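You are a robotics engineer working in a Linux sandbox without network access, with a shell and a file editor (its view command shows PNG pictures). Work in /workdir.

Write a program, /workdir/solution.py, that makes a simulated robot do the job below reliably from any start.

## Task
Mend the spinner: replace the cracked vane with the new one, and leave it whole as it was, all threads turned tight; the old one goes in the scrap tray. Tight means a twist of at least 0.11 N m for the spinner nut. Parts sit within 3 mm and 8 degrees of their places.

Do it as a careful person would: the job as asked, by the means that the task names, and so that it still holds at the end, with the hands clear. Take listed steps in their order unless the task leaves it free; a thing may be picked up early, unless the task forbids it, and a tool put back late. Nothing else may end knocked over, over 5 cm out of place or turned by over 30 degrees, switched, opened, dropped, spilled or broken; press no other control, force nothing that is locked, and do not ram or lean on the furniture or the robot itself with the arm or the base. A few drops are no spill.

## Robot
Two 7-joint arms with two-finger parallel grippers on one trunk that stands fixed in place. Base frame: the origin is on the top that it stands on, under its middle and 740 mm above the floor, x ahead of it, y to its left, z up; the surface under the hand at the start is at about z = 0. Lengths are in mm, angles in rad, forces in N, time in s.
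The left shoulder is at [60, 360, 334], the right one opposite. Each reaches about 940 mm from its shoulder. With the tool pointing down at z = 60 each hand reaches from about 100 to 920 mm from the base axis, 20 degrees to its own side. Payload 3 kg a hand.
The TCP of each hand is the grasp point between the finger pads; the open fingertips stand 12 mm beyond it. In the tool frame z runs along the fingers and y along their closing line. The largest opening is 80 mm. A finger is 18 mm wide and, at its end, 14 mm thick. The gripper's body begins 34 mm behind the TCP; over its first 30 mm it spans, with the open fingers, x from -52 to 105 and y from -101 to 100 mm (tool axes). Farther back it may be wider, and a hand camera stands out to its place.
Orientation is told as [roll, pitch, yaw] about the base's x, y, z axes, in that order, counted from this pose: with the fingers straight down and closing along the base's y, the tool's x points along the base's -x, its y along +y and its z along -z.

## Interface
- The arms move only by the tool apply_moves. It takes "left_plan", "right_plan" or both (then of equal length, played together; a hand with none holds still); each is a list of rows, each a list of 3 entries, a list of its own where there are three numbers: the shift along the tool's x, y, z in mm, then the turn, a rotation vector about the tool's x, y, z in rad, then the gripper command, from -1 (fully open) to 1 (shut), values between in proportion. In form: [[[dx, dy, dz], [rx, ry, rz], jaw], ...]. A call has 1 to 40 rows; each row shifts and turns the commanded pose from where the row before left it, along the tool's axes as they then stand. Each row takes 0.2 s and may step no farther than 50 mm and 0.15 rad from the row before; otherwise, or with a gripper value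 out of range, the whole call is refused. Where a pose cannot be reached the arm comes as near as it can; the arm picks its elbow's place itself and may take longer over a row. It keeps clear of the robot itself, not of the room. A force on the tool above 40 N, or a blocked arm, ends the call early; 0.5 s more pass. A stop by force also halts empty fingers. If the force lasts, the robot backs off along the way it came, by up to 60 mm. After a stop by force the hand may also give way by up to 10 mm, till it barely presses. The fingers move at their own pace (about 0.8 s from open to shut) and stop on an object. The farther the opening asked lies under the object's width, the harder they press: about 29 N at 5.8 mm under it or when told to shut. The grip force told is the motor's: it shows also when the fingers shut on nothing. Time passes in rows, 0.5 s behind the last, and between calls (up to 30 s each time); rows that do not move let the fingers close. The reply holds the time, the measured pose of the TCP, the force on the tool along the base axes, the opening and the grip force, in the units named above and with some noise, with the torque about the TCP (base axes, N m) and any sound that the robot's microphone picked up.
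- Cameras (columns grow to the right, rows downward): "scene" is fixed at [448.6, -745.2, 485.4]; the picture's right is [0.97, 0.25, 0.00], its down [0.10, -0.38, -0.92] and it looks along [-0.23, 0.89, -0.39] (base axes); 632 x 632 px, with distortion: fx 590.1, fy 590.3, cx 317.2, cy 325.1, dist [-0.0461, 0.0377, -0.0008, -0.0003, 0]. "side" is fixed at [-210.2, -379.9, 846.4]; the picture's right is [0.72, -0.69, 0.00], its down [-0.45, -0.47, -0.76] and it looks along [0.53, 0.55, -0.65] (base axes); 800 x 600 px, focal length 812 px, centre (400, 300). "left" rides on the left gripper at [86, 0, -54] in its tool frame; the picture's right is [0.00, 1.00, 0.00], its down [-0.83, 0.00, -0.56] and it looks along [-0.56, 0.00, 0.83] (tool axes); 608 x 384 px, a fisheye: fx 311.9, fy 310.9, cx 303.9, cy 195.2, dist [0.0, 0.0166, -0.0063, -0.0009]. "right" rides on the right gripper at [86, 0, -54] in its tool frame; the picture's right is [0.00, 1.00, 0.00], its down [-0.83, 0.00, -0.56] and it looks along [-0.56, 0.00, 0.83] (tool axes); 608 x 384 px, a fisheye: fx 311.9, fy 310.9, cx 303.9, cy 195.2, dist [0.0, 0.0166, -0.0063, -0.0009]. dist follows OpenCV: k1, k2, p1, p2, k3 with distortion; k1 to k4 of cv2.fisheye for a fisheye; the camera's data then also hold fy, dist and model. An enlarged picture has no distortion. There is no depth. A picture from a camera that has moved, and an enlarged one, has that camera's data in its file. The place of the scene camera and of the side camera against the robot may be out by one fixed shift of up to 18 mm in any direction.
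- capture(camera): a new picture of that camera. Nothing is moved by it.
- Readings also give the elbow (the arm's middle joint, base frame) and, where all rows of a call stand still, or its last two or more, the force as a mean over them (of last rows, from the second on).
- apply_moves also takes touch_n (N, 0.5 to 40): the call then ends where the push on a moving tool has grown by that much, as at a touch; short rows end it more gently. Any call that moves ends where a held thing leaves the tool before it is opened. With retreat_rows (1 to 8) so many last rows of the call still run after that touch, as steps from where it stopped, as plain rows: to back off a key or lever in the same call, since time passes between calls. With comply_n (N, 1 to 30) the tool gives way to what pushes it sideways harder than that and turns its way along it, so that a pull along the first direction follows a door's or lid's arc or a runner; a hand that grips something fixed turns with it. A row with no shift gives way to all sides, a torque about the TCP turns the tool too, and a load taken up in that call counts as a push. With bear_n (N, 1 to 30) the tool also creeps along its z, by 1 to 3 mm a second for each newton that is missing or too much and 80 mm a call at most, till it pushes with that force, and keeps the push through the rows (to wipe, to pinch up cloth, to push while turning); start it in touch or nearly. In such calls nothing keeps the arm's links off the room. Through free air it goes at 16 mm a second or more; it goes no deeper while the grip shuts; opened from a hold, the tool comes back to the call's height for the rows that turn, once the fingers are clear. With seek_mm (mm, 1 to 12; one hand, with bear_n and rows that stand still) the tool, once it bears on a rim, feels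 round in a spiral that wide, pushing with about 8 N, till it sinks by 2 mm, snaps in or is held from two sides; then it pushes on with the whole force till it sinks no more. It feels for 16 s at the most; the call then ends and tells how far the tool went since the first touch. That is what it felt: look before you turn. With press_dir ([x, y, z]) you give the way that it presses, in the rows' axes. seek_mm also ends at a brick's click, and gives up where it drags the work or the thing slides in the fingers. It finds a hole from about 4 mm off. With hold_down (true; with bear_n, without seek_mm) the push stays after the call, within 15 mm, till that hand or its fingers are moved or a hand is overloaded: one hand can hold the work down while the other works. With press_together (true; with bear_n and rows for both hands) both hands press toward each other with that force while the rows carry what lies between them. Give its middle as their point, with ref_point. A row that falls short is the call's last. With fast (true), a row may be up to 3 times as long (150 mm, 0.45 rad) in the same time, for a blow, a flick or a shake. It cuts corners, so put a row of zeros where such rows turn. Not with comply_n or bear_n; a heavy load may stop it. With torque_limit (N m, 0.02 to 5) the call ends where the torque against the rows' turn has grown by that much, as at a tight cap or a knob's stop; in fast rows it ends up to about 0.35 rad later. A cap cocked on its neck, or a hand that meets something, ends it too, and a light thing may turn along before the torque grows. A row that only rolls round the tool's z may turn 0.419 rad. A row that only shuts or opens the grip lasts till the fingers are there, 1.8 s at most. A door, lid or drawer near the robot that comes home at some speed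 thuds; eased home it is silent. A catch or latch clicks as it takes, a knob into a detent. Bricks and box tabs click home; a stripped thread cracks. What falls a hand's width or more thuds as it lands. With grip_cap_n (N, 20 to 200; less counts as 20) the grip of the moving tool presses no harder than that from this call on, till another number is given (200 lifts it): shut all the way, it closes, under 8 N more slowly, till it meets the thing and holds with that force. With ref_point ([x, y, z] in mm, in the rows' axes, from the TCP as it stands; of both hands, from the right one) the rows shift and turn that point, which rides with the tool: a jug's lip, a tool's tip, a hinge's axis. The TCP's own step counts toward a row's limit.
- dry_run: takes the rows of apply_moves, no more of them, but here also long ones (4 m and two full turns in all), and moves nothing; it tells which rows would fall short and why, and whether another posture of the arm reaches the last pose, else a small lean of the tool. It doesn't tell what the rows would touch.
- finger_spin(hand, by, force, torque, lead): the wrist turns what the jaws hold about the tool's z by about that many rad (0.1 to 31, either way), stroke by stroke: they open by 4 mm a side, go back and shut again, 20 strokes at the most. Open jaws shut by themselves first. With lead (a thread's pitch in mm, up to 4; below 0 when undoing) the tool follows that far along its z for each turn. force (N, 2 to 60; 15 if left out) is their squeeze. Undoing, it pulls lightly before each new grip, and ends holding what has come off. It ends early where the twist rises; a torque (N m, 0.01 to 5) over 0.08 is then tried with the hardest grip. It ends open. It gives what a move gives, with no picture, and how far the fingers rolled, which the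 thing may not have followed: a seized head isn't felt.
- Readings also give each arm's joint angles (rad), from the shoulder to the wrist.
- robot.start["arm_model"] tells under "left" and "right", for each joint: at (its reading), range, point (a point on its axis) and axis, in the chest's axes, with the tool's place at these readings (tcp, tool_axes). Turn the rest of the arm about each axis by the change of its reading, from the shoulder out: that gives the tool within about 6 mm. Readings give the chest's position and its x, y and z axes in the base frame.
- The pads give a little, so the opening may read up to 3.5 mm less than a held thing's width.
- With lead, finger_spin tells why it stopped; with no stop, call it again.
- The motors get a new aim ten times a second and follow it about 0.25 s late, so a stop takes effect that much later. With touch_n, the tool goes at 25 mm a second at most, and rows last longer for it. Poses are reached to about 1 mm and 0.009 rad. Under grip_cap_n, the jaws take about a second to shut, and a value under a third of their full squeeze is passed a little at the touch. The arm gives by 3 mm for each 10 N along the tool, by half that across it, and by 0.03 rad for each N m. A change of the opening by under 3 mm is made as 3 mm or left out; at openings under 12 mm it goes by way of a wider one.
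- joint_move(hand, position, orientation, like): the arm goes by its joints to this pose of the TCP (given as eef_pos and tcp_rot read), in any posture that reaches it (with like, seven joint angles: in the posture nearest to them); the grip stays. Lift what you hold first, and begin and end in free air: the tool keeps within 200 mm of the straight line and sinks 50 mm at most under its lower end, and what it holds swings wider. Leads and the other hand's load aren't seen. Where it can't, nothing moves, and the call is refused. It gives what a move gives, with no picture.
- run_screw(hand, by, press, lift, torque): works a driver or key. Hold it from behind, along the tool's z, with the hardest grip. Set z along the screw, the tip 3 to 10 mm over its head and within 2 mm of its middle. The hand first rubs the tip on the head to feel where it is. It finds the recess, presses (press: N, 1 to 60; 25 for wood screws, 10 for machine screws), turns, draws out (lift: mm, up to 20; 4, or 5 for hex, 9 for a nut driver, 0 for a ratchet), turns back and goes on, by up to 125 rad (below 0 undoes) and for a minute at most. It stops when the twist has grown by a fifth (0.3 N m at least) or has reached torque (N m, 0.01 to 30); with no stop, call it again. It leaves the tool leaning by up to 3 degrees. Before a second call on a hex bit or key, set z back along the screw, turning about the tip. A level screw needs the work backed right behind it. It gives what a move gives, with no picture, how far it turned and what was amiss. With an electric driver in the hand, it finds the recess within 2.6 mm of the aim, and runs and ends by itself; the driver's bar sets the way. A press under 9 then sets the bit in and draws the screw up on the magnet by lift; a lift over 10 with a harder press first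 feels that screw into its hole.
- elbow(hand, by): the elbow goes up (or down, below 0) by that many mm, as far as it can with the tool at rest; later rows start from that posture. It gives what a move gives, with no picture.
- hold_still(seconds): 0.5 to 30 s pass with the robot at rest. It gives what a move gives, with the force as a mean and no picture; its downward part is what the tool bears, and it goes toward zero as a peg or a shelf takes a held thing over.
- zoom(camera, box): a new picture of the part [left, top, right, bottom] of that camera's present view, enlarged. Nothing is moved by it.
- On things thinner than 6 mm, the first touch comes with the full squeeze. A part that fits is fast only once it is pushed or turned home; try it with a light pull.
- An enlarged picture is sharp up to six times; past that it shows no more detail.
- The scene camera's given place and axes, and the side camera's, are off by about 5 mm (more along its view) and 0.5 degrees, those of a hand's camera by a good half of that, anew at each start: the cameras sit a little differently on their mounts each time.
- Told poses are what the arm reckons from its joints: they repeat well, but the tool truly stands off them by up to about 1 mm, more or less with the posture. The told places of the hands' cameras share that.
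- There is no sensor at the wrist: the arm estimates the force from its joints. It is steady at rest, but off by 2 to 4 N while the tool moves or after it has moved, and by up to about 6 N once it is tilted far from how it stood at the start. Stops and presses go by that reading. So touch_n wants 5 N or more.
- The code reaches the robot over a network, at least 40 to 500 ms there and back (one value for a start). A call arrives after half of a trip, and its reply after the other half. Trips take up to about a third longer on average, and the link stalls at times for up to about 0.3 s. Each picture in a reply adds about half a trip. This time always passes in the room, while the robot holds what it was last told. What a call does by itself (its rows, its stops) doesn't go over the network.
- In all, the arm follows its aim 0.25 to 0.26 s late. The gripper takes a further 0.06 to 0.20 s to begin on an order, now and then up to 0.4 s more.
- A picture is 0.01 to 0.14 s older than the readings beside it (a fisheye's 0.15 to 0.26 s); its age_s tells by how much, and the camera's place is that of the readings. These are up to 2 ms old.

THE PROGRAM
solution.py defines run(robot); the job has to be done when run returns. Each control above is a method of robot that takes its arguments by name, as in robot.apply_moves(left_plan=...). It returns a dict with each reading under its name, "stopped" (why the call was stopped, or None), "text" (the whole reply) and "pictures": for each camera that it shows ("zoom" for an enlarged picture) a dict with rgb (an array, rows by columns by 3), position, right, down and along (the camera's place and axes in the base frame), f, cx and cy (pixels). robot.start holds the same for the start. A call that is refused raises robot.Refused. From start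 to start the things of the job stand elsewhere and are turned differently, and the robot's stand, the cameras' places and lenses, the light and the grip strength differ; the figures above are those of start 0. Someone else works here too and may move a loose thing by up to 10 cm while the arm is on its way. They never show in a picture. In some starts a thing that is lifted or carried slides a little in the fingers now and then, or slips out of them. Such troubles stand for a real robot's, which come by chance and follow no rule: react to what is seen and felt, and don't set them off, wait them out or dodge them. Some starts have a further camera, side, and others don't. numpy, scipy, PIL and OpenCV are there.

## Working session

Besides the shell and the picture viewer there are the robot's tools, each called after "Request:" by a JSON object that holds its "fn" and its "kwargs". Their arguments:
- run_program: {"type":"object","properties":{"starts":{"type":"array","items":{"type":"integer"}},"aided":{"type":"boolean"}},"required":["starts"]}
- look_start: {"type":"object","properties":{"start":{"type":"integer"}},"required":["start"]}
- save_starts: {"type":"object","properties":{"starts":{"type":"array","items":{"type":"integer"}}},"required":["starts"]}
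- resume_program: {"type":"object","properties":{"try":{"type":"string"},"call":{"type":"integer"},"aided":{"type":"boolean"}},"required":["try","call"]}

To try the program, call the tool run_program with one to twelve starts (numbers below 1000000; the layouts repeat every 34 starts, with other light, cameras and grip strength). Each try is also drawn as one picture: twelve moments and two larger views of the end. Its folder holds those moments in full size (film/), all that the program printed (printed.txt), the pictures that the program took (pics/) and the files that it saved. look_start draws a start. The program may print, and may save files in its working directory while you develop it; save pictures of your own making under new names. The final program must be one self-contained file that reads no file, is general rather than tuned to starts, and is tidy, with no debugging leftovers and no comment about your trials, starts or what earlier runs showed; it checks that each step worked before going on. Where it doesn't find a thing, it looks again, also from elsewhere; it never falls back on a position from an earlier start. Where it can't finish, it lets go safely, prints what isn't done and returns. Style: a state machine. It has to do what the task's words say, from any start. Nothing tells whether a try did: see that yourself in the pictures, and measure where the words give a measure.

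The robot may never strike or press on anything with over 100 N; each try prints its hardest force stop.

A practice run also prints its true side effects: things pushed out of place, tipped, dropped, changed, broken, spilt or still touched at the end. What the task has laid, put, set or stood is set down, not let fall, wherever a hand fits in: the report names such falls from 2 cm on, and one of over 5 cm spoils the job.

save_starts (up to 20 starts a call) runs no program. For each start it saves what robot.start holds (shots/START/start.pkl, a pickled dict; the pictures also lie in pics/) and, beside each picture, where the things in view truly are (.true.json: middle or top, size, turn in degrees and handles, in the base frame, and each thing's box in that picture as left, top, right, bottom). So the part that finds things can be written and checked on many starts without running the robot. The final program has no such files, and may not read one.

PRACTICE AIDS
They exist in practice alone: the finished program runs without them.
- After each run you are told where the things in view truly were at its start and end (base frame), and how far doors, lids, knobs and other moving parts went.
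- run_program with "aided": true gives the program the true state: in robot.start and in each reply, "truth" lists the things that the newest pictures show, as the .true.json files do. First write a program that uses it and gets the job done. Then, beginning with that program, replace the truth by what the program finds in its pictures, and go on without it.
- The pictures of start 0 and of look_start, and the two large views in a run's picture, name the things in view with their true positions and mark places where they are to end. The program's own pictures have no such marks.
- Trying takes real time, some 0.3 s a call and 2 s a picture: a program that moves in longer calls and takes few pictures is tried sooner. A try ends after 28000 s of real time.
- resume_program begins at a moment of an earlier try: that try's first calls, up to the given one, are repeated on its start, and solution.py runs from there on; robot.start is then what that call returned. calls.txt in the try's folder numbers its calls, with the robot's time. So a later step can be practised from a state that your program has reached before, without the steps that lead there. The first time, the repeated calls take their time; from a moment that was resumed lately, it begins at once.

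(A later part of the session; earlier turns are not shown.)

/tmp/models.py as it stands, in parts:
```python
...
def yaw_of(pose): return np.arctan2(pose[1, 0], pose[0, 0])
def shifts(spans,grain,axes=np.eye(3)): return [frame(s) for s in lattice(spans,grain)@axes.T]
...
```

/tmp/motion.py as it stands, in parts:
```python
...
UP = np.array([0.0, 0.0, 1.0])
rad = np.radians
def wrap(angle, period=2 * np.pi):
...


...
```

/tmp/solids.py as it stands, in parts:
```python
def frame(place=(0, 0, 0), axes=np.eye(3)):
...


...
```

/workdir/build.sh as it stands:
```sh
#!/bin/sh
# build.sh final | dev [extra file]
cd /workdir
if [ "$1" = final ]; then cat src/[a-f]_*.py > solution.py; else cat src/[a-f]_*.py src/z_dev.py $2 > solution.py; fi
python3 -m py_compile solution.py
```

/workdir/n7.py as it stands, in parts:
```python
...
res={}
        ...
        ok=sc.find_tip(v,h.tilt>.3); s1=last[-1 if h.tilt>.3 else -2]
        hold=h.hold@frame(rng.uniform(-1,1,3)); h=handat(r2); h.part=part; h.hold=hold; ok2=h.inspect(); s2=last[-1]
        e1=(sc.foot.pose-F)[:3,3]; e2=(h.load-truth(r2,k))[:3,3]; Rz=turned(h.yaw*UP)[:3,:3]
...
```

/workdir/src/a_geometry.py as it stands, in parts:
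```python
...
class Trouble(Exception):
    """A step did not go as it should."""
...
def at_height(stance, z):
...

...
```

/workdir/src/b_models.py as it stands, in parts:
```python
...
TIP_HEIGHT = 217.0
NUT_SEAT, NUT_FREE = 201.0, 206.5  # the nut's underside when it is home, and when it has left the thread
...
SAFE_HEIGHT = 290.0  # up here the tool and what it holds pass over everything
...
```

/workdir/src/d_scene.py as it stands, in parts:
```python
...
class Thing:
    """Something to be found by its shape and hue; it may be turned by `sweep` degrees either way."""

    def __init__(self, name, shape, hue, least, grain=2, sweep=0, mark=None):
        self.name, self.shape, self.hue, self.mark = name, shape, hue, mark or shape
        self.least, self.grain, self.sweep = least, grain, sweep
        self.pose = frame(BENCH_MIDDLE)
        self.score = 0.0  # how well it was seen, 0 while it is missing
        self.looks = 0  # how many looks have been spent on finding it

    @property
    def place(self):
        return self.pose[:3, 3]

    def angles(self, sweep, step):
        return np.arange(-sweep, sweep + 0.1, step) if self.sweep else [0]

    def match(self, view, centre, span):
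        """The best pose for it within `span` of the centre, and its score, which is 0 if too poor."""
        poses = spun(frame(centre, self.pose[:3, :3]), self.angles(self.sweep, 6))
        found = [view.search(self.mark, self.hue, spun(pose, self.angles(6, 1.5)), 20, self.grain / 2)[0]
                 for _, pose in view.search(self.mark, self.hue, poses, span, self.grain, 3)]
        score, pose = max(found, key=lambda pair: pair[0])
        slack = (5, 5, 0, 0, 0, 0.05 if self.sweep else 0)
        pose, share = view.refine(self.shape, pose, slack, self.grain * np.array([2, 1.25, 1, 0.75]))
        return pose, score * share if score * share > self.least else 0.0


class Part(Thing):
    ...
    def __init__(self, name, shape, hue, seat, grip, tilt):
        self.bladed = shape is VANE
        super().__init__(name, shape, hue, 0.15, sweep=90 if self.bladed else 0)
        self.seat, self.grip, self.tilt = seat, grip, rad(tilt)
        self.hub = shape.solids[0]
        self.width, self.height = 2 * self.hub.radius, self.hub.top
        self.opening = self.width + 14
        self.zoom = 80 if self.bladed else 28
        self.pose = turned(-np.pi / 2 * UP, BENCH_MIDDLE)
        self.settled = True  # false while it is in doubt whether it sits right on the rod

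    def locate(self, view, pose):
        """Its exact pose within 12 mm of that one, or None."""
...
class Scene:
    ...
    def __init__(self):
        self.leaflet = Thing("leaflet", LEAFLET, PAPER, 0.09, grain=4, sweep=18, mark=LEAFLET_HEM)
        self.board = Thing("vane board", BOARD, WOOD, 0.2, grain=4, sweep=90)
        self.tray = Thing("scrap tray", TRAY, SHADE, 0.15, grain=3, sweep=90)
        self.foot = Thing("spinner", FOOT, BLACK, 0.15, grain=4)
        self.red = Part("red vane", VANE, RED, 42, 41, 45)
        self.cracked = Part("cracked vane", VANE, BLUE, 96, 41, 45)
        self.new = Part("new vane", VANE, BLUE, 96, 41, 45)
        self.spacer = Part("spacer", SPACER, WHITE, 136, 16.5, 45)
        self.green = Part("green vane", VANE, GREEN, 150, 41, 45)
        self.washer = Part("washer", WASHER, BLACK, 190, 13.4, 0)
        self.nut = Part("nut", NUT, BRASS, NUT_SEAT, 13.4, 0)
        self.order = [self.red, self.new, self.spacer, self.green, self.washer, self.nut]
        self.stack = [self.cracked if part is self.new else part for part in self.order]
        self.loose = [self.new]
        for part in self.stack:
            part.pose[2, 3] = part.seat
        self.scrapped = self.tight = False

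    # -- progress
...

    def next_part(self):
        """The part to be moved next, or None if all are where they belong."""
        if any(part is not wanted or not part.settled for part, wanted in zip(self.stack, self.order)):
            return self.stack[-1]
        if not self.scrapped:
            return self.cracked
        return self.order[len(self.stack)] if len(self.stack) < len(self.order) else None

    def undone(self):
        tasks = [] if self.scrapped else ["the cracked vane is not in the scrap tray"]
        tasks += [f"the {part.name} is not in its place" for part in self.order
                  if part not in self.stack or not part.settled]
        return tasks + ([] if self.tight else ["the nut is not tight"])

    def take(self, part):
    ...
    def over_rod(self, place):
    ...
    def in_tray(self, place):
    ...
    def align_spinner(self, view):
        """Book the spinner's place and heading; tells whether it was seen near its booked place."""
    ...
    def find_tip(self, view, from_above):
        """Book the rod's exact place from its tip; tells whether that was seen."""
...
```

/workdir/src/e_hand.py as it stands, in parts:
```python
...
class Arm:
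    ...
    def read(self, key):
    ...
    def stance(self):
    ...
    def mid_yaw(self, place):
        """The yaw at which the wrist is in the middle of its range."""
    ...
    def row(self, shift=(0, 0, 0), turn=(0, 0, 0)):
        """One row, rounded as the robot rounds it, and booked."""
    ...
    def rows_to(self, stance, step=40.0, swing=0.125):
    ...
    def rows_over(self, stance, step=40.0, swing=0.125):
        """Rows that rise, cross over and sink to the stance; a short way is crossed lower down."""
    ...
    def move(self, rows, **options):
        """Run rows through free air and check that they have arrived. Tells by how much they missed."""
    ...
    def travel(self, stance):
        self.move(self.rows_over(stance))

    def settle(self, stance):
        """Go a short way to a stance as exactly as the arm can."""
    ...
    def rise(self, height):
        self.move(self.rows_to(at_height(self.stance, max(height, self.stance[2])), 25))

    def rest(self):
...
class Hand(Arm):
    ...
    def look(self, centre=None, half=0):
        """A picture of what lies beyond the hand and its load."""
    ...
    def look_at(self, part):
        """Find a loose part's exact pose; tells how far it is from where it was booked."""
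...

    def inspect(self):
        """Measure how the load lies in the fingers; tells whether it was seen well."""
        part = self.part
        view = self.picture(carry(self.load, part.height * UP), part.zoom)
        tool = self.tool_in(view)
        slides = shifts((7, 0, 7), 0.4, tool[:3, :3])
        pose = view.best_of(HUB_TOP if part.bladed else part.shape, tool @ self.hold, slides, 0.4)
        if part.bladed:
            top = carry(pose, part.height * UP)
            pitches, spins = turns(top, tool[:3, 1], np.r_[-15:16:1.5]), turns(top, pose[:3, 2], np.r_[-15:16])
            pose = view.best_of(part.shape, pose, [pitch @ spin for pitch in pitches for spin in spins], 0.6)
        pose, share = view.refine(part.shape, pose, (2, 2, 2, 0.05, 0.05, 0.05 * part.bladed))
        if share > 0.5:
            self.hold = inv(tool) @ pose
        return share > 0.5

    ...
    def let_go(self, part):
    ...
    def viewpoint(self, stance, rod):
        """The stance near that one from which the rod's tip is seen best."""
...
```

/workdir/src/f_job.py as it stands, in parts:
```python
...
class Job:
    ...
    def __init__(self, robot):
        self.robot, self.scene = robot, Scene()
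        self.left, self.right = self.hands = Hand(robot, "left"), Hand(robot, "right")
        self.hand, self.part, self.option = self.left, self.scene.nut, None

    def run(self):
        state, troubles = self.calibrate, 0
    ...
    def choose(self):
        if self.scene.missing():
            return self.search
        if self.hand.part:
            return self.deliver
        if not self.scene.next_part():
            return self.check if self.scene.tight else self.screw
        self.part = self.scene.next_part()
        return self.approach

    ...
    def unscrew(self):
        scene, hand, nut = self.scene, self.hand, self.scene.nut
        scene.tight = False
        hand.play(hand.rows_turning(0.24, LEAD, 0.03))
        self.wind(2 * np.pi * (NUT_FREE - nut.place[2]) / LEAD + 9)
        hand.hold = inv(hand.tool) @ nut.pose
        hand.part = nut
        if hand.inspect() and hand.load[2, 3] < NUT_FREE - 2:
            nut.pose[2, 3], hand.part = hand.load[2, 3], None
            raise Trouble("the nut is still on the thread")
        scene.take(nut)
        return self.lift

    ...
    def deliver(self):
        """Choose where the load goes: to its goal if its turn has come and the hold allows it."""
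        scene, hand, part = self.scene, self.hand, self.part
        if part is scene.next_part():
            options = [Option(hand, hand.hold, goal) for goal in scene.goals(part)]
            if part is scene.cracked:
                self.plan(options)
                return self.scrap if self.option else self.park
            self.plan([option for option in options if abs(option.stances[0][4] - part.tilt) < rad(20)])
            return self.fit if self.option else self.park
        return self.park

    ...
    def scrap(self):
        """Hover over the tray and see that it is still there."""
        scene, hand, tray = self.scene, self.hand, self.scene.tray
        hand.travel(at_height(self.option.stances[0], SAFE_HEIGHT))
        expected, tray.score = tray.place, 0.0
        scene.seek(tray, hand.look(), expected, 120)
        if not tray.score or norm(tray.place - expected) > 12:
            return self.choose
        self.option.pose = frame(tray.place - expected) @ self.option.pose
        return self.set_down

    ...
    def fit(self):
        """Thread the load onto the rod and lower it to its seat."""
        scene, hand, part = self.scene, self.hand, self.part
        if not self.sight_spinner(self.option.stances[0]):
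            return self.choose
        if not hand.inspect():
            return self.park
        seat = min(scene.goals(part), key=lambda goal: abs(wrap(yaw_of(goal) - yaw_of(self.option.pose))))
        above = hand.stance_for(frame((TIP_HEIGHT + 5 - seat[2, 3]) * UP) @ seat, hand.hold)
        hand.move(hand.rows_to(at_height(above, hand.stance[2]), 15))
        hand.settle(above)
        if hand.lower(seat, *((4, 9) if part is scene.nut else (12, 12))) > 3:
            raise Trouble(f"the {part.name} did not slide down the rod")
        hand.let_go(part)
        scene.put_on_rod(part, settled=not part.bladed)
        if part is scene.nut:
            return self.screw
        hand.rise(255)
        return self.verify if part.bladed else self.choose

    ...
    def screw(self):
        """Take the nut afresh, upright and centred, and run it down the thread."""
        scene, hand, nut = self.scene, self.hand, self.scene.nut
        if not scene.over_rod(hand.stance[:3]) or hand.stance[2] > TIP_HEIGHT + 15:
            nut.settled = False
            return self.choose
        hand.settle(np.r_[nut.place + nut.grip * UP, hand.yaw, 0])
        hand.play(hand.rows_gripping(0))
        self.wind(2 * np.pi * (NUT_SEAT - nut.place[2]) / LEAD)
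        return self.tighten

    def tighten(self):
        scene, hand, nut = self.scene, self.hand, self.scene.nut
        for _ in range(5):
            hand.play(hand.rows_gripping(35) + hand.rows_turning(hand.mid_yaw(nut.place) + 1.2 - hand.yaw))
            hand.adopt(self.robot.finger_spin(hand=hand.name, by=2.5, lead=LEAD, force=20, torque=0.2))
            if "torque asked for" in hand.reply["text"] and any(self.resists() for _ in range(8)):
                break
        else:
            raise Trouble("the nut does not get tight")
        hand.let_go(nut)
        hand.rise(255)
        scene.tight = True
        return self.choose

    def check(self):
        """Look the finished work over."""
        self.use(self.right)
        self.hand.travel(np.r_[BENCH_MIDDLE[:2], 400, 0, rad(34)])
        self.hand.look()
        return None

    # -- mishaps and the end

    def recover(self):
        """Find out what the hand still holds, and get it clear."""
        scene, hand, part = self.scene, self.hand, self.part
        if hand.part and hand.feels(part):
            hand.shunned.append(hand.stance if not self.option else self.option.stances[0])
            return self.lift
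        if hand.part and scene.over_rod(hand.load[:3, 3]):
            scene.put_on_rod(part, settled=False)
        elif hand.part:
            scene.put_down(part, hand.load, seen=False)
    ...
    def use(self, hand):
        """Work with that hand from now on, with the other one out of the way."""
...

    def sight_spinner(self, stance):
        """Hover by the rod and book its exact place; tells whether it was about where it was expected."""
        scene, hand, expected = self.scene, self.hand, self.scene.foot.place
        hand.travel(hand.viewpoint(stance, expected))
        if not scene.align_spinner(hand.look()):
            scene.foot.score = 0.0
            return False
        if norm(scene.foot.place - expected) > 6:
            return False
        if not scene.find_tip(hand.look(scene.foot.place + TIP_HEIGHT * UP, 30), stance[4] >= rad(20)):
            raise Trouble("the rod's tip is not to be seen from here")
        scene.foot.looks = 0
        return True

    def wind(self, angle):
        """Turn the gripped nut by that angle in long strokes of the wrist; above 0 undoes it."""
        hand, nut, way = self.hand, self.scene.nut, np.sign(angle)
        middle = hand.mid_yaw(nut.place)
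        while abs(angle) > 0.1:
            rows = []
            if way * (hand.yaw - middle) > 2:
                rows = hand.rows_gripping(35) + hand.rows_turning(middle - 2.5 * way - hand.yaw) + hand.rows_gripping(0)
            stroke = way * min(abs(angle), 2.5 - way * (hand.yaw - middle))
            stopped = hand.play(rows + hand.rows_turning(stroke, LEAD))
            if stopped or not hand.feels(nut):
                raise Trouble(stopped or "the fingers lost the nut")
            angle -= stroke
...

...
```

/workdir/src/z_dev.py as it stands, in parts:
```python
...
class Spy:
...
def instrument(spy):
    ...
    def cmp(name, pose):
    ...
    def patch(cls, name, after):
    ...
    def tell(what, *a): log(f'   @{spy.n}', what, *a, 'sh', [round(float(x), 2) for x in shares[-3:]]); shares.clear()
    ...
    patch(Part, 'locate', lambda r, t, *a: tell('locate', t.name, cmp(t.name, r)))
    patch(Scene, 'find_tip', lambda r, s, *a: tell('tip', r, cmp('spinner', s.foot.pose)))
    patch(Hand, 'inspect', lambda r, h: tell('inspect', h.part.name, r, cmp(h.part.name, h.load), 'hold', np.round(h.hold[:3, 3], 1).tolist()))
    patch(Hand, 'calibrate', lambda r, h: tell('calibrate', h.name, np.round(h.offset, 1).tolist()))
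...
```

```bash
cd /workdir && sed -i 's/hold=h.hold@frame(rng.uniform(-1,1,3));/hold=h.hold@frame(rng.uniform(-2,2,3)); hold[1,3]=0;/' n7.py && (python3 n7.py 0 > o1.txt 2>&1 & python3 n7.py 1 > o2.txt 2>&1; wait); cat o1.txt o2.txt
```

```text
0/d079_beside_washer True True [-0.21 -0.22  1.36 -0.54  0.5  -1.57  0.32  0.58  0.81]
17/d089_beside_nut True True [-1.24  0.47  0.61  0.33  0.37 -1.84  0.14  0.57  0.96]
11/d079_beside_washer True True [-0.95  0.12  0.49 -0.69  0.3  -1.44  0.81  0.65  0.88]
beside_new     7 mean [ 0.2  0.2 -0.2  0.   0.8  0.4  0.1] sd [0.43 0.54 0.31 0.45 0.5  0.52 0.54] min [0.57 0.73]
beside_spacer  7 mean [ 0.2  0.2 -0.2  0.   0.6  0.4  0.1] sd [0.2  0.55 0.35 0.45 0.33 0.29 0.73] min [0.65 0.68]
beside_green   7 mean [ 0.3  0.2 -0.2 -0.2  0.8  0.5  0.3] sd [0.24 0.55 0.5  0.4  0.38 0.38 0.71] min [0.62 0.68]
beside_washer  6 mean [ 0.  -0.1  0.4  0.1  0.2 -0.3 -0.2] sd [0.53 0.36 0.48 0.57 0.48 0.84 0.74] min [0.54 0.81]
beside_nut     6 mean [ 0.1  0.3  0.4  0.3 -0.  -0.2  0.1] sd [0.79 0.69 0.56 0.4  0.41 0.98 0.6 ] min [0.57 0.89]
10/d069_beside_green True True [ 0.06  0.7  -0.21 -0.98  1.1   0.27  1.68  0.57  0.75]
6/d069_beside_green True True [ 1.57  0.48 -0.28  0.45  0.82  1.84  0.03  0.95  0.79]
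6/d079_beside_washer True True [ 1.35  0.17 -0.3  -0.06  0.03  1.65  0.23  0.65  0.87]
beside_new     9 mean [ 0.3  0.2  0.1 -0.1  0.6  0.2  0.4] sd [0.55 0.42 0.43 0.39 0.56 0.5  0.5 ] min [0.42 0.68]
beside_spacer  9 mean [ 0.2  0.3 -0.2  0.1  0.7  0.4  0.2] sd [0.55 0.4  0.48 0.21 0.48 0.33 0.38] min [0.5  0.68]
beside_green   9 mean [ 0.2  0.3 -0.1  0.   1.   0.4  0.3] sd [0.64 0.49 0.52 0.46 0.4  0.63 0.71] min [0.48 0.64]
beside_washer  9 mean [ 0.1  0.2 -0.1  0.3 -0.2  0.2 -0.1] sd [0.72 0.45 0.56 0.38 0.58 0.69 0.49] min [0.5  0.78]
beside_nut     9 mean [ 0.5  0.3  0.2  0.1 -0.1  0.3  0.1] sd [0.47 0.54 0.35 0.48 0.45 0.48 0.65] min [0.55 0.86]
```

```bash
cd /workdir && python3 - <<'E'
def sub(p,*pairs):
    s=open(p).read()
    for a,b in pairs:
        assert s.count(a)==1,(p,a,s.count(a))
        s=s.replace(a,b)
    open(p,'w').write(s)
open('ed.py','w').write('''def sub(p,*pairs):
    p='/workdir/src/'+p; s=open(p).read()
    for a,b in pairs:
        assert s.count(a)==1,(p,a,s.count(a))
        s=s.replace(a,b)
    open(p,'w').write(s)
def between(p,a,b,new):
    p='/workdir/src/'+p; s=open(p).read(); i=s.index(a); j=s.index(b,i) if b else len(s)
    open(p,'w').write(s[:i]+new+s[j:])
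''')
from ed import *
sub('e_hand.py',('shifts((7, 0, 7), 0.4','shifts((7, 0.8, 7), 0.4'),
 ('''        self.move(self.rows_over(stance))
''','''        """Go to a stance and come to rest there, so that a picture can be taken."""
        self.move(self.rows_over(stance) + [self.row()])
'''),
 ('''        self.move(self.rows_to(at_height(self.stance, max(height, self.stance[2])), 25))
''','''        self.travel(at_height(self.stance, max(height, self.stance[2])))
'''))
sub('d_scene.py',('        self.scrapped = self.tight = False\n',''),
 ('''    def next_part(self):''','''    def scrapped(self):
        return self.cracked in self.loose and self.cracked.score and self.in_tray(self.cracked.place)

    def next_part(self):'''),
 ('if not self.scrapped:','if not self.scrapped():'),
 ('''        tasks = [] if self.scrapped else ["the cracked vane is not in the scrap tray"]
        tasks += [f"the {part.name} is not in its place" for part in self.order
                  if part not in self.stack or not part.settled]
        return tasks + ([] if self.tight else ["the nut is not tight"])
''','''        tasks = [] if self.scrapped() else ["the cracked vane is not in the scrap tray"]
        return tasks + [f"the {part.name} is not {'screwed tight' if part is self.nut else 'in its place'}"
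                        for part in self.order if part not in self.stack or not part.settled]
'''),
 ('# false while it is in doubt whether it sits right on the rod','# false while it is in doubt whether it sits right (the nut: tight) on the rod'))
sub('f_job.py',('''            return self.check if self.scene.tight else self.screw
''','''            return None if self.checked else self.check
        self.checked = False
'''),
 ('''self.left, self.scene.nut, None
''','''self.left, self.scene.nut, None
        self.checked = False
'''),
 ('''        scene.tight = False
''','''        nut.settled = False
'''),
 ('''        if part is scene.cracked:
            scene.scrapped = bool(part.score) and scene.in_tray(part.place)
''',''),
 ('''        self.option.pose = frame(tray.place - expected) @ self.option.pose
''','''        self.option.pose, tray.looks = frame(tray.place - expected) @ self.option.pose, 0
'''),
 ('settled=not part.bladed)','settled=part in (scene.spacer, scene.washer))'),
 ('''        if not scene.over_rod(hand.stance[:3]) or hand.stance[2] > TIP_HEIGHT + 15:
            nut.settled = False
            return self.choose
''',''),
 ('''        scene, hand, nut = self.scene, self.hand, self.scene.nut
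        hand.settle(np.r_[nut.place''','''        hand, nut = self.hand, self.scene.nut
        hand.settle(np.r_[nut.place'''),
 ('''        hand.let_go(nut)
        hand.rise(255)
        scene.tight = True
        return self.choose
''','''        nut.pose[2, 3] = hand.height_of(nut)
        if nut.place[2] > NUT_SEAT + 2.5:
            raise Trouble("the nut binds before it is home")
        nut.settled = True
        hand.rise(255)
        return self.choose
'''),
 ('''        scene, hand, nut = self.scene, self.hand, self.scene.nut
        for _ in range(5):''','''        hand, nut = self.hand, self.scene.nut
        for _ in range(5):'''),
 ('''        hand.hold = inv(hand.tool) @ nut.pose
        hand.part = nut
        if hand.inspect() and hand.load[2, 3] < NUT_FREE - 2:
            nut.pose[2, 3], hand.part = hand.load[2, 3], None
            raise Trouble("the nut is still on the thread")
        scene.take(nut)
''','''        nut.pose[2, 3] = hand.height_of(nut)
        if nut.place[2] < NUT_FREE - 2.5:
            raise Trouble("the nut is still on the thread")
        scene.take(nut)
        hand.part = nut
'''))
between('f_job.py','    def check(self):','    # -- mishaps','''    def check(self):
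        """Look the finished work over: the vanes in line, and the cracked one still in the tray."""
        scene, self.checked = self.scene, True
        self.use(self.right)
        hand, rod = self.hand, scene.foot.place
        yaw = hand.mid_yaw(rod) + wrap(yaw_of(scene.foot.pose) + np.pi / 2 - hand.mid_yaw(rod), np.pi)
        hand.travel(np.r_[rod[:2], 255, yaw, 0])
        view = hand.look()
        red = scene.red.locate(view, scene.red.pose)
        for vane in (scene.new, scene.green):
            pose = vane.locate(view, vane.pose)
            if red is not None and pose is not None:
                vane.settled = abs(wrap(yaw_of(pose) - yaw_of(red))) < rad(6)
        hand.travel(np.r_[scene.tray.place[:2], SAFE_HEIGHT, 0, rad(20)])
        hand.look_at(scene.cracked)
        return self.choose

''')
between('f_job.py','    def sight_spinner(self','    def wind(self','''    def sight_spinner(self, stance):
        """Hover by the rod and book its exact place; tells whether it was about where it was expected."""
        scene, hand, foot = self.scene, self.hand, self.scene.foot
        expected = foot.place
        hand.travel(hand.viewpoint(stance, expected))
        if not (scene.align_spinner(hand.look())
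                and scene.find_tip(hand.look(foot.place + TIP_HEIGHT * UP, 30), stance[4] >= rad(20))):
            foot.score = 0.0
            raise Trouble("the rod is not to be seen from here")
        foot.looks = 0
        return norm(foot.place - expected) < 8

''')
sub('e_hand.py',('''    def inspect(self):
        """Measure how the load lies in the fingers; tells whether it was seen well."""
        part = self.part
''','''    def inspect(self, part):
        """Measure how a part lies between the fingers; tells whether it was seen well."""
'''),
('''    @property
    def load(self):''','''    def height_of(self, part):
        """How high a part between the fingers is seen to stand; as booked if it cannot be made out."""
        self.hold = inv(self.tool) @ part.pose
        self.inspect(part)
        return self.load[2, 3]

    @property
    def load(self):'''))
s=open('src/f_job.py').read().replace('hand.inspect()','hand.inspect(part)'); open('src/f_job.py','w').write(s)
sub('z_dev.py',("lambda r, h: tell('inspect', h.part.name, r, cmp(h.part.name, h.load)","lambda r, h, p: tell('inspect', p.name, r, cmp(p.name, h.load)"),
("    patch(Scene, 'find_tip'","    patch(Scene, 'align_spinner', lambda r, s, *a: tell('align', r, cmp('spinner', s.foot.pose)))\n    patch(Scene, 'find_tip'"))
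E
./build.sh dev; grep -n "tight\b" src/d_scene.py src/f_job.py
```

```text
src/d_scene.py:49:        self.settled = True  # false while it is in doubt whether it sits right (the nut: tight) on the rod
src/d_scene.py:110:        return tasks + [f"the {part.name} is not {'screwed tight' if part is self.nut else 'in its place'}"
src/f_job.py:238:            raise Trouble("the nut does not get tight")
src/f_job.py:348:        """Turn the nut on a little; tells whether it took a twist well above what counts as tight."""
```

Request:
{"fn": "run_program", "kwargs": {"starts": [0,1,2,3,4,5,6,7,8,9,10,11], "aided": true}}

```text
start 0: the program ran to its end; ended at 459 s after 259 calls; force stops 0; side effects: none; picture: runs/014_start0/film.png
truly, at the start (base frame, mm): spinner foot middle [260.0, 123.0, 108.0], turned -63.0 degrees; red vane middle [260.0, 123.0, 62.0], turned -63.0 degrees; vane spacer middle [260.0, 123.0, 89.0], turned -63.0 degrees; new vane middle [314.0, 359.0, 29.0], turned -87.0 degrees; vane spacer middle [260.0, 123.0, 143.0], turned -63.0 degrees; green vane middle [260.0, 123.0, 170.0], turned -63.0 degrees; thrust washer middle [260.0, 123.0, 194.0], turned -63.0 degrees; spinner nut middle [260.0, 123.0, 208.0], turned -63.0 degrees; cracked vane middle [260.0, 123.0, 116.0], turned -63.0 degrees; scrap top [346.0, -153.0, 4.0], turned -104.0 degrees; spinner leaflet middle [571.0, 103.0, 133.0], turned -88.0 degrees; scrap tray middle [346.0, -153.0, 15.0], turned -104.0 degrees; vane board middle [313.0, 359.0, 12.0], turned -88.0 degrees
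truly, at the end (base frame, mm): spinner foot middle [260.0, 122.0, 108.0], turned -69.0 degrees; red vane middle [261.0, 122.0, 62.0], turned -69.0 degrees; vane spacer middle [261.0, 122.0, 89.0], turned -69.0 degrees; new vane middle [261.0, 123.0, 116.0], turned -69.0 degrees; vane spacer middle [261.0, 122.0, 143.0], turned -88.0 degrees; green vane middle [261.0, 123.0, 170.0], turned -68.0 degrees; thrust washer middle [261.0, 123.0, 194.0], turned -71.0 degrees; spinner nut middle [260.0, 122.0, 208.0], turned 3.0 degrees; cracked vane middle [351.0, -152.0, 24.0], turned -53.0 degrees; scrap top [346.0, -153.0, 4.0], turned -104.0 degrees; vane board middle [313.0, 359.0, 12.0], turned -88.0 degrees
The spinner is mended.

start 1: the program ran to its end; ended at 548 s after 323 calls; force stops 0; side effects: none; picture: runs/014_start1/film.png
truly, at the start (base frame, mm): spinner foot middle [141.0, 106.0, 108.0], turned -147.0 degrees; red vane middle [141.0, 106.0, 62.0], turned -147.0 degrees; vane spacer middle [141.0, 106.0, 89.0], turned -147.0 degrees; new vane middle [312.0, 339.0, 29.0], turned -91.0 degrees; vane spacer middle [141.0, 106.0, 143.0], turned -147.0 degrees; green vane middle [141.0, 106.0, 170.0], turned -147.0 degrees; thrust washer middle [141.0, 106.0, 194.0], turned -147.0 degrees; spinner nut middle [141.0, 106.0, 208.0], turned -147.0 degrees; cracked vane middle [141.0, 106.0, 116.0], turned -147.0 degrees; scrap top [337.0, -179.0, 4.0], turned -94.0 degrees; spinner leaflet middle [553.0, 69.0, 133.0], turned -91.0 degrees
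truly, at the end (base frame, mm): spinner foot middle [141.0, 108.0, 108.0], turned -143.0 degrees; red vane middle [141.0, 108.0, 62.0], turned -143.0 degrees; vane spacer middle [141.0, 108.0, 89.0], turned -143.0 degrees; new vane middle [141.0, 108.0, 116.0], turned -143.0 degrees; vane spacer middle [142.0, 108.0, 143.0], turned -140.0 degrees; green vane middle [141.0, 108.0, 170.0], turned -142.0 degrees; thrust washer middle [141.0, 108.0, 194.0], turned -109.0 degrees; spinner nut middle [141.0, 108.0, 208.0], turned -131.0 degrees; cracked vane middle [345.0, -178.0, 24.0], turned -93.0 degrees; scrap top [337.0, -179.0, 4.0], turned -94.0 degrees; vane board middle [311.0, 339.0, 12.0], turned -91.0 degrees
fit: the washer did not slide down the rod
fit: the washer did not slide down the rod
fit: the nut did not slide down the rod
The spinner is mended.

start 2: the program ran to its end; ended at 503 s after 273 calls; force stops 0; side effects: none; picture: runs/014_start2/film.png
truly, at the start (base frame, mm): spinner foot middle [240.0, 89.0, 108.0], turned -108.0 degrees; red vane middle [240.0, 89.0, 62.0], turned -108.0 degrees; vane spacer middle [240.0, 89.0, 89.0], turned -108.0 degrees; new vane middle [323.0, 350.0, 29.0], turned -90.0 degrees; vane spacer middle [240.0, 89.0, 143.0], turned -108.0 degrees; green vane middle [240.0, 89.0, 170.0], turned -108.0 degrees; thrust washer middle [240.0, 89.0, 194.0], turned -108.0 degrees; spinner nut middle [240.0, 89.0, 208.0], turned -108.0 degrees; cracked vane middle [240.0, 89.0, 116.0], turned -108.0 degrees; scrap top [315.0, -176.0, 4.0], turned -60.0 degrees; spinner leaflet middle [569.0, 84.0, 133.0], turned -90.0 degrees; vane board middle [322.0, 350.0, 12.0], turned -90.0 degrees
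truly, at the end (base frame, mm): spinner foot middle [236.0, 91.0, 108.0], turned -103.0 degrees; red vane middle [236.0, 91.0, 62.0], turned -103.0 degrees; vane spacer middle [236.0, 91.0, 89.0], turned -103.0 degrees; new vane middle [236.0, 91.0, 116.0], turned -103.0 degrees; vane spacer middle [236.0, 91.0, 143.0], turned -101.0 degrees; green vane middle [236.0, 91.0, 170.0], turned -103.0 degrees; thrust washer middle [236.0, 91.0, 194.0], turned -111.0 degrees; spinner nut middle [236.0, 91.0, 208.0], turned -21.0 degrees; cracked vane middle [319.0, -175.0, 24.0], turned -100.0 degrees; scrap top [315.0, -176.0, 4.0], turned -60.0 degrees; vane board middle [322.0, 350.0, 12.0], turned -90.0 degrees
approach: the rod is not to be seen from here
The spinner is mended.

start 3: the program ran to its end; ended at 477 s after 263 calls; force stops 0; side effects: none; picture: runs/014_start3/film.png
truly, at the start (base frame, mm): spinner foot middle [299.0, 27.0, 108.0], turned -114.0 degrees; red vane middle [299.0, 27.0, 62.0], turned -114.0 degrees; vane spacer middle [299.0, 27.0, 89.0], turned -114.0 degrees; new vane middle [323.0, 324.0, 29.0], turned -89.0 degrees; vane spacer middle [299.0, 27.0, 143.0], turned -114.0 degrees; green vane middle [299.0, 27.0, 170.0], turned -114.0 degrees; thrust washer middle [299.0, 27.0, 194.0], turned -114.0 degrees; spinner nut middle [299.0, 27.0, 208.0], turned -114.0 degrees; cracked vane middle [299.0, 27.0, 116.0], turned -114.0 degrees; scrap top [299.0, -219.0, 4.0], turned -122.0 degrees; spinner leaflet middle [574.0, 64.0, 133.0], turned -89.0 degrees
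truly, at the end (base frame, mm): spinner foot middle [299.0, 28.0, 108.0], turned -113.0 degrees; red vane middle [298.0, 28.0, 62.0], turned -113.0 degrees; vane spacer middle [298.0, 28.0, 89.0], turned -113.0 degrees; new vane middle [299.0, 28.0, 116.0], turned -113.0 degrees; vane spacer middle [299.0, 27.0, 143.0], turned -110.0 degrees; green vane middle [298.0, 28.0, 170.0], turned -111.0 degrees; thrust washer middle [299.0, 28.0, 194.0], turned -108.0 degrees; spinner nut middle [299.0, 28.0, 208.0], turned -47.0 degrees; cracked vane middle [304.0, -218.0, 24.0], turned -91.0 degrees; scrap top [299.0, -219.0, 4.0], turned -122.0 degrees; vane board middle [322.0, 325.0, 12.0], turned -89.0 degrees; scrap tray middle [299.0, -219.0, 15.0], turned -122.0 degrees
The spinner is mended.

start 4: the program ran to its end; ended at 541 s after 274 calls; force stops 0; side effects: none; picture: runs/014_start4/film.png
truly, at the start (base frame, mm): spinner foot middle [204.0, 71.0, 108.0], turned -126.0 degrees; red vane middle [204.0, 71.0, 62.0], turned -126.0 degrees; vane spacer middle [204.0, 71.0, 89.0], turned -126.0 degrees; new vane middle [316.0, 349.0, 29.0], turned -89.0 degrees; vane spacer middle [204.0, 71.0, 143.0], turned -126.0 degrees; green vane middle [204.0, 71.0, 170.0], turned -126.0 degrees; thrust washer middle [204.0, 71.0, 194.0], turned -126.0 degrees; spinner nut middle [204.0, 71.0, 208.0], turned -126.0 degrees; cracked vane middle [204.0, 71.0, 116.0], turned -126.0 degrees; scrap top [344.0, -210.0, 4.0], turned -79.0 degrees; spinner leaflet middle [568.0, 89.0, 133.0], turned -89.0 degrees; scrap tray middle [344.0, -210.0, 15.0], turned -79.0 degrees
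truly, at the end (base frame, mm): spinner foot middle [204.0, 71.0, 108.0], turned -126.0 degrees; red vane middle [204.0, 71.0, 62.0], turned -126.0 degrees; vane spacer middle [204.0, 71.0, 89.0], turned -126.0 degrees; new vane middle [204.0, 71.0, 116.0], turned -126.0 degrees; vane spacer middle [204.0, 71.0, 143.0], turned -133.0 degrees; green vane middle [204.0, 71.0, 170.0], turned -125.0 degrees; thrust washer middle [204.0, 71.0, 194.0], turned -135.0 degrees; spinner nut middle [204.0, 71.0, 208.0], turned -38.0 degrees; cracked vane middle [348.0, -212.0, 24.0], turned 149.0 degrees; scrap top [344.0, -210.0, 4.0], turned -79.0 degrees; vane board middle [316.0, 349.0, 12.0], turned -89.0 degrees; scrap tray middle [344.0, -210.0, 15.0], turned -79.0 degrees
grasp: the nut is not between the fingers
The spinner is mended.

start 5: the program ran to its end; ended at 493 s after 280 calls; force stops 0; side effects: none; picture: runs/014_start5/film.png
truly, at the start (base frame, mm): spinner foot middle [204.0, 32.0, 108.0], turned -112.0 degrees; red vane middle [204.0, 32.0, 62.0], turned -112.0 degrees; vane spacer middle [204.0, 32.0, 89.0], turned -112.0 degrees; new vane middle [296.0, 325.0, 29.0], turned -86.0 degrees; vane spacer middle [204.0, 32.0, 143.0], turned -112.0 degrees; green vane middle [204.0, 32.0, 170.0], turned -112.0 degrees; thrust washer middle [204.0, 32.0, 194.0], turned -112.0 degrees; spinner nut middle [204.0, 32.0, 208.0], turned -112.0 degrees; cracked vane middle [204.0, 32.0, 116.0], turned -112.0 degrees; scrap top [307.0, -193.0, 4.0], turned -84.0 degrees; spinner leaflet middle [561.0, 78.0, 133.0], turned -86.0 degrees
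truly, at the end (base frame, mm): spinner foot middle [204.0, 32.0, 108.0], turned -112.0 degrees; red vane middle [204.0, 32.0, 62.0], turned -112.0 degrees; vane spacer middle [204.0, 32.0, 89.0], turned -112.0 degrees; new vane middle [204.0, 32.0, 116.0], turned -112.0 degrees; vane spacer middle [204.0, 32.0, 143.0], turned -115.0 degrees; green vane middle [204.0, 32.0, 170.0], turned -112.0 degrees; thrust washer middle [204.0, 32.0, 194.0], turned -100.0 degrees; spinner nut middle [204.0, 32.0, 208.0], turned -63.0 degrees; cracked vane middle [311.0, -192.0, 24.0], turned -65.0 degrees; scrap top [307.0, -193.0, 4.0], turned -84.0 degrees; vane board middle [296.0, 325.0, 12.0], turned -86.0 degrees
lift: the nut slipped out of the fingers
The spinner is mended.

start 6: the program ran to its end; ended at 504 s after 289 calls; force stops 18, the hardest at 42 N; side effects: none; picture: runs/014_start6/film.png
truly, at the start (base frame, mm): spinner foot middle [200.0, 71.0, 108.0], turned -107.0 degrees; red vane middle [200.0, 71.0, 62.0], turned -107.0 degrees; vane spacer middle [200.0, 71.0, 89.0], turned -107.0 degrees; new vane middle [296.0, 308.0, 29.0], turned -85.0 degrees; vane spacer middle [200.0, 71.0, 143.0], turned -107.0 degrees; green vane middle [200.0, 71.0, 170.0], turned -107.0 degrees; thrust washer middle [200.0, 71.0, 194.0], turned -107.0 degrees; spinner nut middle [200.0, 71.0, 208.0], turned -107.0 degrees; cracked vane middle [200.0, 71.0, 116.0], turned -107.0 degrees; scrap top [317.0, -212.0, 4.0], turned -99.0 degrees; spinner leaflet middle [563.0, 63.0, 133.0], turned -85.0 degrees; scrap tray middle [317.0, -212.0, 15.0], turned -99.0 degrees
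truly, at the end (base frame, mm): spinner foot middle [199.0, 71.0, 108.0], turned -106.0 degrees; red vane middle [199.0, 72.0, 62.0], turned -41.0 degrees; vane spacer middle [199.0, 72.0, 89.0], turned -41.0 degrees; new vane middle [199.0, 71.0, 116.0], turned -21.0 degrees; vane spacer middle [199.0, 72.0, 143.0], turned 7.0 degrees; green vane middle [371.0, 379.0, 20.0], turned -78.0 degrees; thrust washer middle [560.0, -391.0, 5.0], turned -179.0 degrees; spinner nut middle [540.0, -290.0, 7.0], turned -98.0 degrees; cracked vane middle [321.0, -210.0, 24.0], turned -69.0 degrees; scrap top [317.0, -212.0, 4.0], turned -99.0 degrees; vane board middle [296.0, 308.0, 12.0], turned -85.0 degrees; scrap tray middle [317.0, -212.0, 15.0], turned -99.0 degrees
: stopped in row 20 (right hand): the force on the tool passed its limit at 40 N (the readings are from after the stop); the commanded pose is now the measured one
approach: stopped in row 17 (left hand): the force on the tool passed its limit at 42 N (the readings are from after the stop); the commanded pose is now the measured one
approach: stopped in row 13 (left hand): the force on the tool passed its limit at 40 N (the readings are from after the stop); the commanded pose is now the measured one
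approach: stopped in row 20 (right hand): the force on the tool passed its limit at 40 N (the readings are from after the stop); the commanded pose is now the measured one
approach: stopped in row 17 (left hand): the force on the tool passed its limit at 40 N (the readings are from after the stop); the commanded pose is now the measured one
approach: stopped in row 13 (left hand): the force on the tool passed its limit at 40 N (the readings are from after the stop); the commanded pose is now the measured one
approach: stopped in row 20 (right hand): the force on the tool passed its limit at 40 N (the readings are from after the stop); the commanded pose is now the measured one
approach: stopped in row 17 (left hand): the force on the tool passed its limit at 40 N (the readings are from after the stop); the commanded pose is now the measured one
approach: stopped in row 13 (left hand): the force on the tool passed its limit at 40 N (the readings are from after the stop); the commanded pose is now the measured one
approach: stopped in row 29 (right hand): the force on the tool passed its limit at 40 N (the readings are from after the stop); the commanded pose is now the measured one
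approach: stopped in row 31 (right hand): the force on the tool passed its limit at 40 N (the readings are from after the stop); the commanded pose is now the measured one
approach: stopped in row 27 (right hand): the force on the tool passed its limit at 40 N (the readings are from after the stop); the commanded pose is now the measured one
approach: stopped in row 12 (right hand): the force on the tool passed its limit at 40 N (the readings are from after the stop); the commanded pose is now the measured one
approach: stopped in row 17 (left hand): the force on the tool passed its limit at 40 N (the readings are from after the stop); the commanded pose is now the measured one
Not done: the green vane is not in its place; the washer is not in its place; the nut is not screwed tight

start 7: the program ran to its end; ended at 569 s after 349 calls; force stops 19, the hardest at 56 N; side effects: sp green is still touched; picture: runs/014_start7/film.png
truly, at the start (base frame, mm): spinner foot middle [240.0, 86.0, 108.0], turned -97.0 degrees; red vane middle [240.0, 86.0, 62.0], turned -97.0 degrees; vane spacer middle [240.0, 86.0, 89.0], turned -97.0 degrees; new vane middle [311.0, 314.0, 29.0], turned -87.0 degrees; vane spacer middle [240.0, 86.0, 143.0], turned -97.0 degrees; green vane middle [240.0, 86.0, 170.0], turned -97.0 degrees; thrust washer middle [240.0, 86.0, 194.0], turned -97.0 degrees; spinner nut middle [240.0, 86.0, 208.0], turned -97.0 degrees; cracked vane middle [240.0, 86.0, 116.0], turned -97.0 degrees; scrap top [318.0, -193.0, 4.0], turned -97.0 degrees; spinner leaflet middle [568.0, 59.0, 133.0], turned -88.0 degrees; scrap tray middle [318.0, -193.0, 15.0], turned -97.0 degrees
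truly, at the end (base frame, mm): spinner foot middle [240.0, 86.0, 108.0], turned -97.0 degrees; red vane middle [239.0, 86.0, 62.0], turned -98.0 degrees; vane spacer middle [239.0, 86.0, 89.0], turned -98.0 degrees; new vane middle [239.0, 86.0, 116.0], turned -98.0 degrees; vane spacer middle [240.0, 87.0, 143.0], turned -99.0 degrees; green vane middle [393.0, -400.0, 384.0], turned -84.0 degrees; thrust washer middle [663.0, -472.0, 13.0], turned -12.0 degrees; spinner nut middle [671.0, -218.0, 12.0], turned 147.0 degrees; cracked vane middle [322.0, -191.0, 24.0], turned -58.0 degrees; scrap top [318.0, -193.0, 4.0], turned -97.0 degrees; vane board middle [310.0, 314.0, 12.0], turned -88.0 degrees
after the stop); the commanded pose is now the measured one
approach: stopped in row 20 (right hand): the force on the tool passed its limit at 40 N (the readings are from after the stop); the commanded pose is now the measured one
approach: stopped in row 21 (right hand): the force on the tool passed its limit at 40 N (the readings are from after the stop); the commanded pose is now the measured one
approach: stopped in row 26 (right hand): the force on the tool passed its limit at 56 N (the readings are from after the stop); the commanded pose is now the measured one
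approach: stopped in row 29 (right hand): the force on the tool passed its limit at 40 N (the readings are from after the stop); the commanded pose is now the measured one
approach: stopped in row 32 (right hand): the force on the tool passed its limit at 40 N (the readings are from after the stop); the commanded pose is now the measured one
approach: stopped in row 34 (right hand): the force on the tool passed its limit at 40 N (the readings are from after the stop); the commanded pose is now the measured one
approach: stopped in row 37 (right hand): the force on the tool passed its limit at 40 N (the readings are from after the stop); the commanded pose is now the measured one
approach: stopped in row 40 (right hand): the force on the tool passed its limit at 40 N (the readings are from after the stop); the commanded pose is now the measured one
approach: stopped in row 20 (left hand): the force on the tool passed its limit at 45 N (the readings are from after the stop); the commanded pose is now the measured one
approach: stopped in row 9 (left hand): the force on the tool passed its limit at 42 N (the readings are from after the stop); the commanded pose is now the measured one
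approach: stopped in row 12 (left hand): the force on the tool passed its limit at 47 N (the readings are from after the stop); the commanded pose is now the measured one
approach: stopped in row 15 (left hand): the force on the tool passed its limit at 40 N (the readings are from after the stop); the commanded pose is now the measured one
approach: stopped in row 18 (left hand): the force on the tool passed its limit at 44 N (the readings are from after the stop); the commanded pose is now the measured one
approach: stopped in row 20 (left hand): the force on the tool passed its limit at 40 N (the readings are from after the stop); the commanded pose is now the measured one
Not done: the nut is not screwed tight

start 8: the program ran to its end; ended at 458 s after 258 calls; force stops 1, the hardest at 40 N; side effects: none; picture: runs/014_start8/film.png
truly, at the start (base frame, mm): spinner foot middle [176.0, 124.0, 108.0], turned -113.0 degrees; red vane middle [176.0, 124.0, 62.0], turned -113.0 degrees; vane spacer middle [176.0, 124.0, 89.0], turned -113.0 degrees; new vane middle [312.0, 335.0, 29.0], turned -89.0 degrees; vane spacer middle [176.0, 124.0, 143.0], turned -113.0 degrees; green vane middle [176.0, 124.0, 170.0], turned -113.0 degrees; thrust washer middle [176.0, 124.0, 194.0], turned -113.0 degrees; spinner nut middle [176.0, 124.0, 208.0], turned -113.0 degrees; cracked vane middle [176.0, 124.0, 116.0], turned -113.0 degrees; scrap top [319.0, -215.0, 4.0], turned -82.0 degrees; spinner leaflet middle [563.0, 74.0, 133.0], turned -89.0 degrees; vane board middle [312.0, 335.0, 12.0], turned -89.0 degrees
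truly, at the end (base frame, mm): spinner foot middle [176.0, 124.0, 108.0], turned -113.0 degrees; red vane middle [175.0, 124.0, 62.0], turned -113.0 degrees; vane spacer middle [175.0, 124.0, 89.0], turned -113.0 degrees; new vane middle [176.0, 124.0, 116.0], turned -113.0 degrees; vane spacer middle [561.0, 390.0, 7.0], turned 140.0 degrees; green vane middle [421.0, 390.0, 29.0], turned -40.0 degrees; thrust washer middle [540.0, -391.0, 5.0], turned 160.0 degrees; spinner nut middle [539.0, -270.0, 7.0], turned -134.0 degrees; cracked vane middle [322.0, -212.0, 24.0], turned -43.0 degrees; scrap top [319.0, -215.0, 4.0], turned -82.0 degrees; vane board middle [312.0, 335.0, 12.0], turned -89.0 degrees; scrap tray middle [319.0, -215.0, 15.0], turned -82.0 degrees
approach: the rod is not to be seen from here
grasp: the spacer is not between the fingers
grasp: the spacer is not between the fingers
search: stopped in row 6 (right hand): the arm was blocked; the commanded pose is now the measured one
approach: no hand can get at the spacer
approach: no hand can get at the spacer
approach: no hand can get at the spacer
approach: no hand can get at the spacer
approach: no hand can get at the spacer
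approach: no hand can get at the spacer
approach: no hand can get at the spacer
approach: no hand can get at the spacer
approach: no hand can get at the spacer
approach: no hand can get at the spacer
approach: no hand can get at the spacer
approach: no hand can get at the spacer
approach: no hand can get at the spacer
approach: no hand can get at the spacer
approach: no hand can get at the spacer
approach: no hand can get at the spacer
Not done: the spacer is not in its place; the green vane is not in its place; the washer is not in its place; the nut is not screwed tight

start 9: the program ran to its end; ended at 535 s after 288 calls; force stops 0; side effects: none; picture: runs/014_start9/film.png
truly, at the start (base frame, mm): spinner foot middle [299.0, 78.0, 108.0], turned -41.0 degrees; red vane middle [299.0, 78.0, 62.0], turned -41.0 degrees; vane spacer middle [299.0, 78.0, 89.0], turned -41.0 degrees; new vane middle [320.0, 367.0, 29.0], turned -93.0 degrees; vane spacer middle [299.0, 78.0, 143.0], turned -41.0 degrees; green vane middle [299.0, 78.0, 170.0], turned -41.0 degrees; thrust washer middle [299.0, 78.0, 194.0], turned -41.0 degrees; spinner nut middle [299.0, 78.0, 208.0], turned -41.0 degrees; cracked vane middle [299.0, 78.0, 116.0], turned -41.0 degrees; scrap top [333.0, -170.0, 4.0], turned -100.0 degrees; spinner leaflet middle [549.0, 86.0, 133.0], turned -94.0 degrees
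truly, at the end (base frame, mm): spinner foot middle [298.0, 76.0, 108.0], turned -40.0 degrees; red vane middle [297.0, 76.0, 62.0], turned -40.0 degrees; vane spacer middle [297.0, 76.0, 89.0], turned -40.0 degrees; new vane middle [298.0, 76.0, 116.0], turned 140.0 degrees; vane spacer middle [298.0, 76.0, 143.0], turned -40.0 degrees; green vane middle [298.0, 76.0, 170.0], turned -40.0 degrees; thrust washer middle [298.0, 76.0, 194.0], turned -40.0 degrees; spinner nut middle [298.0, 76.0, 208.0], turned 35.0 degrees; cracked vane middle [337.0, -168.0, 24.0], turned -50.0 degrees; scrap top [333.0, -170.0, 4.0], turned -100.0 degrees; vane board middle [320.0, 367.0, 12.0], turned -94.0 degrees
The spinner is mended.

start 10: the program ran to its end; ended at 488 s after 270 calls; force stops 1, the hardest at 40 N; side effects: none; picture: runs/014_start10/film.png
truly, at the start (base frame, mm): spinner foot middle [281.0, 0.0, 108.0], turned -146.0 degrees; red vane middle [281.0, 0.0, 62.0], turned -146.0 degrees; vane spacer middle [281.0, 0.0, 89.0], turned -146.0 degrees; new vane middle [313.0, 354.0, 29.0], turned -90.0 degrees; vane spacer middle [281.0, 0.0, 143.0], turned -146.0 degrees; green vane middle [281.0, 0.0, 170.0], turned -146.0 degrees; thrust washer middle [281.0, 0.0, 194.0], turned -146.0 degrees; spinner nut middle [281.0, 0.0, 208.0], turned -146.0 degrees; cracked vane middle [281.0, 0.0, 116.0], turned -146.0 degrees; scrap top [310.0, -206.0, 4.0], turned -84.0 degrees; spinner leaflet middle [558.0, 87.0, 133.0], turned -90.0 degrees; vane board middle [313.0, 354.0, 12.0], turned -90.0 degrees
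truly, at the end (base frame, mm): spinner foot middle [282.0, 1.0, 108.0], turned -140.0 degrees; red vane middle [282.0, 1.0, 62.0], turned -140.0 degrees; vane spacer middle [282.0, 1.0, 89.0], turned -140.0 degrees; new vane middle [282.0, 0.0, 116.0], turned -140.0 degrees; vane spacer middle [283.0, 0.0, 143.0], turned -162.0 degrees; green vane middle [283.0, 1.0, 170.0], turned -140.0 degrees; thrust washer middle [282.0, 1.0, 194.0], turned -160.0 degrees; spinner nut middle [623.0, 366.0, 7.0], turned -35.0 degrees; cracked vane middle [313.0, -204.0, 24.0], turned 135.0 degrees; scrap top [310.0, -206.0, 4.0], turned -84.0 degrees; vane board middle [313.0, 354.0, 12.0], turned -90.0 degrees; scrap tray middle [310.0, -206.0, 15.0], turned -84.0 degrees
fit: the rod is not to be seen from here
fit: the green vane did not slide down the rod
approach: no hand can get at the nut
approach: no hand can get at the nut
approach: no hand can get at the nut
approach: no hand can get at the nut
approach: no hand can get at the nut
approach: no hand can get at the nut
approach: no hand can get at the nut
approach: no hand can get at the nut
approach: no hand can get at the nut
approach: no hand can get at the nut
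approach: no hand can get at the nut
approach: no hand can get at the nut
approach: no hand can get at the nut
approach: no hand can get at the nut
approach: no hand can get at the nut
approach: no hand can get at the nut
approach: no hand can get at the nut
approach: no hand can get at the nut
Not done: the nut is not screwed tight

start 11: the program ran to its end; ended at 511 s after 287 calls; force stops 0; side effects: none; picture: runs/014_start11/film.png
truly, at the start (base frame, mm): spinner foot middle [227.0, 20.0, 108.0], turned -28.0 degrees; red vane middle [227.0, 20.0, 62.0], turned -28.0 degrees; vane spacer middle [227.0, 20.0, 89.0], turned -28.0 degrees; new vane middle [339.0, 329.0, 29.0], turned -94.0 degrees; vane spacer middle [227.0, 20.0, 143.0], turned -28.0 degrees; green vane middle [227.0, 20.0, 170.0], turned -28.0 degrees; thrust washer middle [227.0, 20.0, 194.0], turned -28.0 degrees; spinner nut middle [227.0, 20.0, 208.0], turned -28.0 degrees; cracked vane middle [227.0, 20.0, 116.0], turned -28.0 degrees; scrap top [293.0, -176.0, 4.0], turned -89.0 degrees; spinner leaflet middle [565.0, 45.0, 133.0], turned -94.0 degrees
truly, at the end (base frame, mm): spinner foot middle [227.0, 21.0, 108.0], turned -27.0 degrees; red vane middle [227.0, 21.0, 62.0], turned -27.0 degrees; vane spacer middle [227.0, 21.0, 89.0], turned -27.0 degrees; new vane middle [227.0, 21.0, 116.0], turned 153.0 degrees; vane spacer middle [227.0, 20.0, 143.0], turned -27.0 degrees; green vane middle [227.0, 21.0, 170.0], turned -27.0 degrees; thrust washer middle [227.0, 21.0, 194.0], turned -7.0 degrees; spinner nut middle [227.0, 21.0, 208.0], turned 53.0 degrees; cracked vane middle [297.0, -174.0, 24.0], turned -39.0 degrees; scrap top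 [293.0, -176.0, 4.0], turned -89.0 degrees; vane board middle [339.0, 329.0, 12.0], turned -94.0 degrees
fit: the washer did not slide down the rod
fit: the washer did not slide down the rod
The spinner is mended.
```

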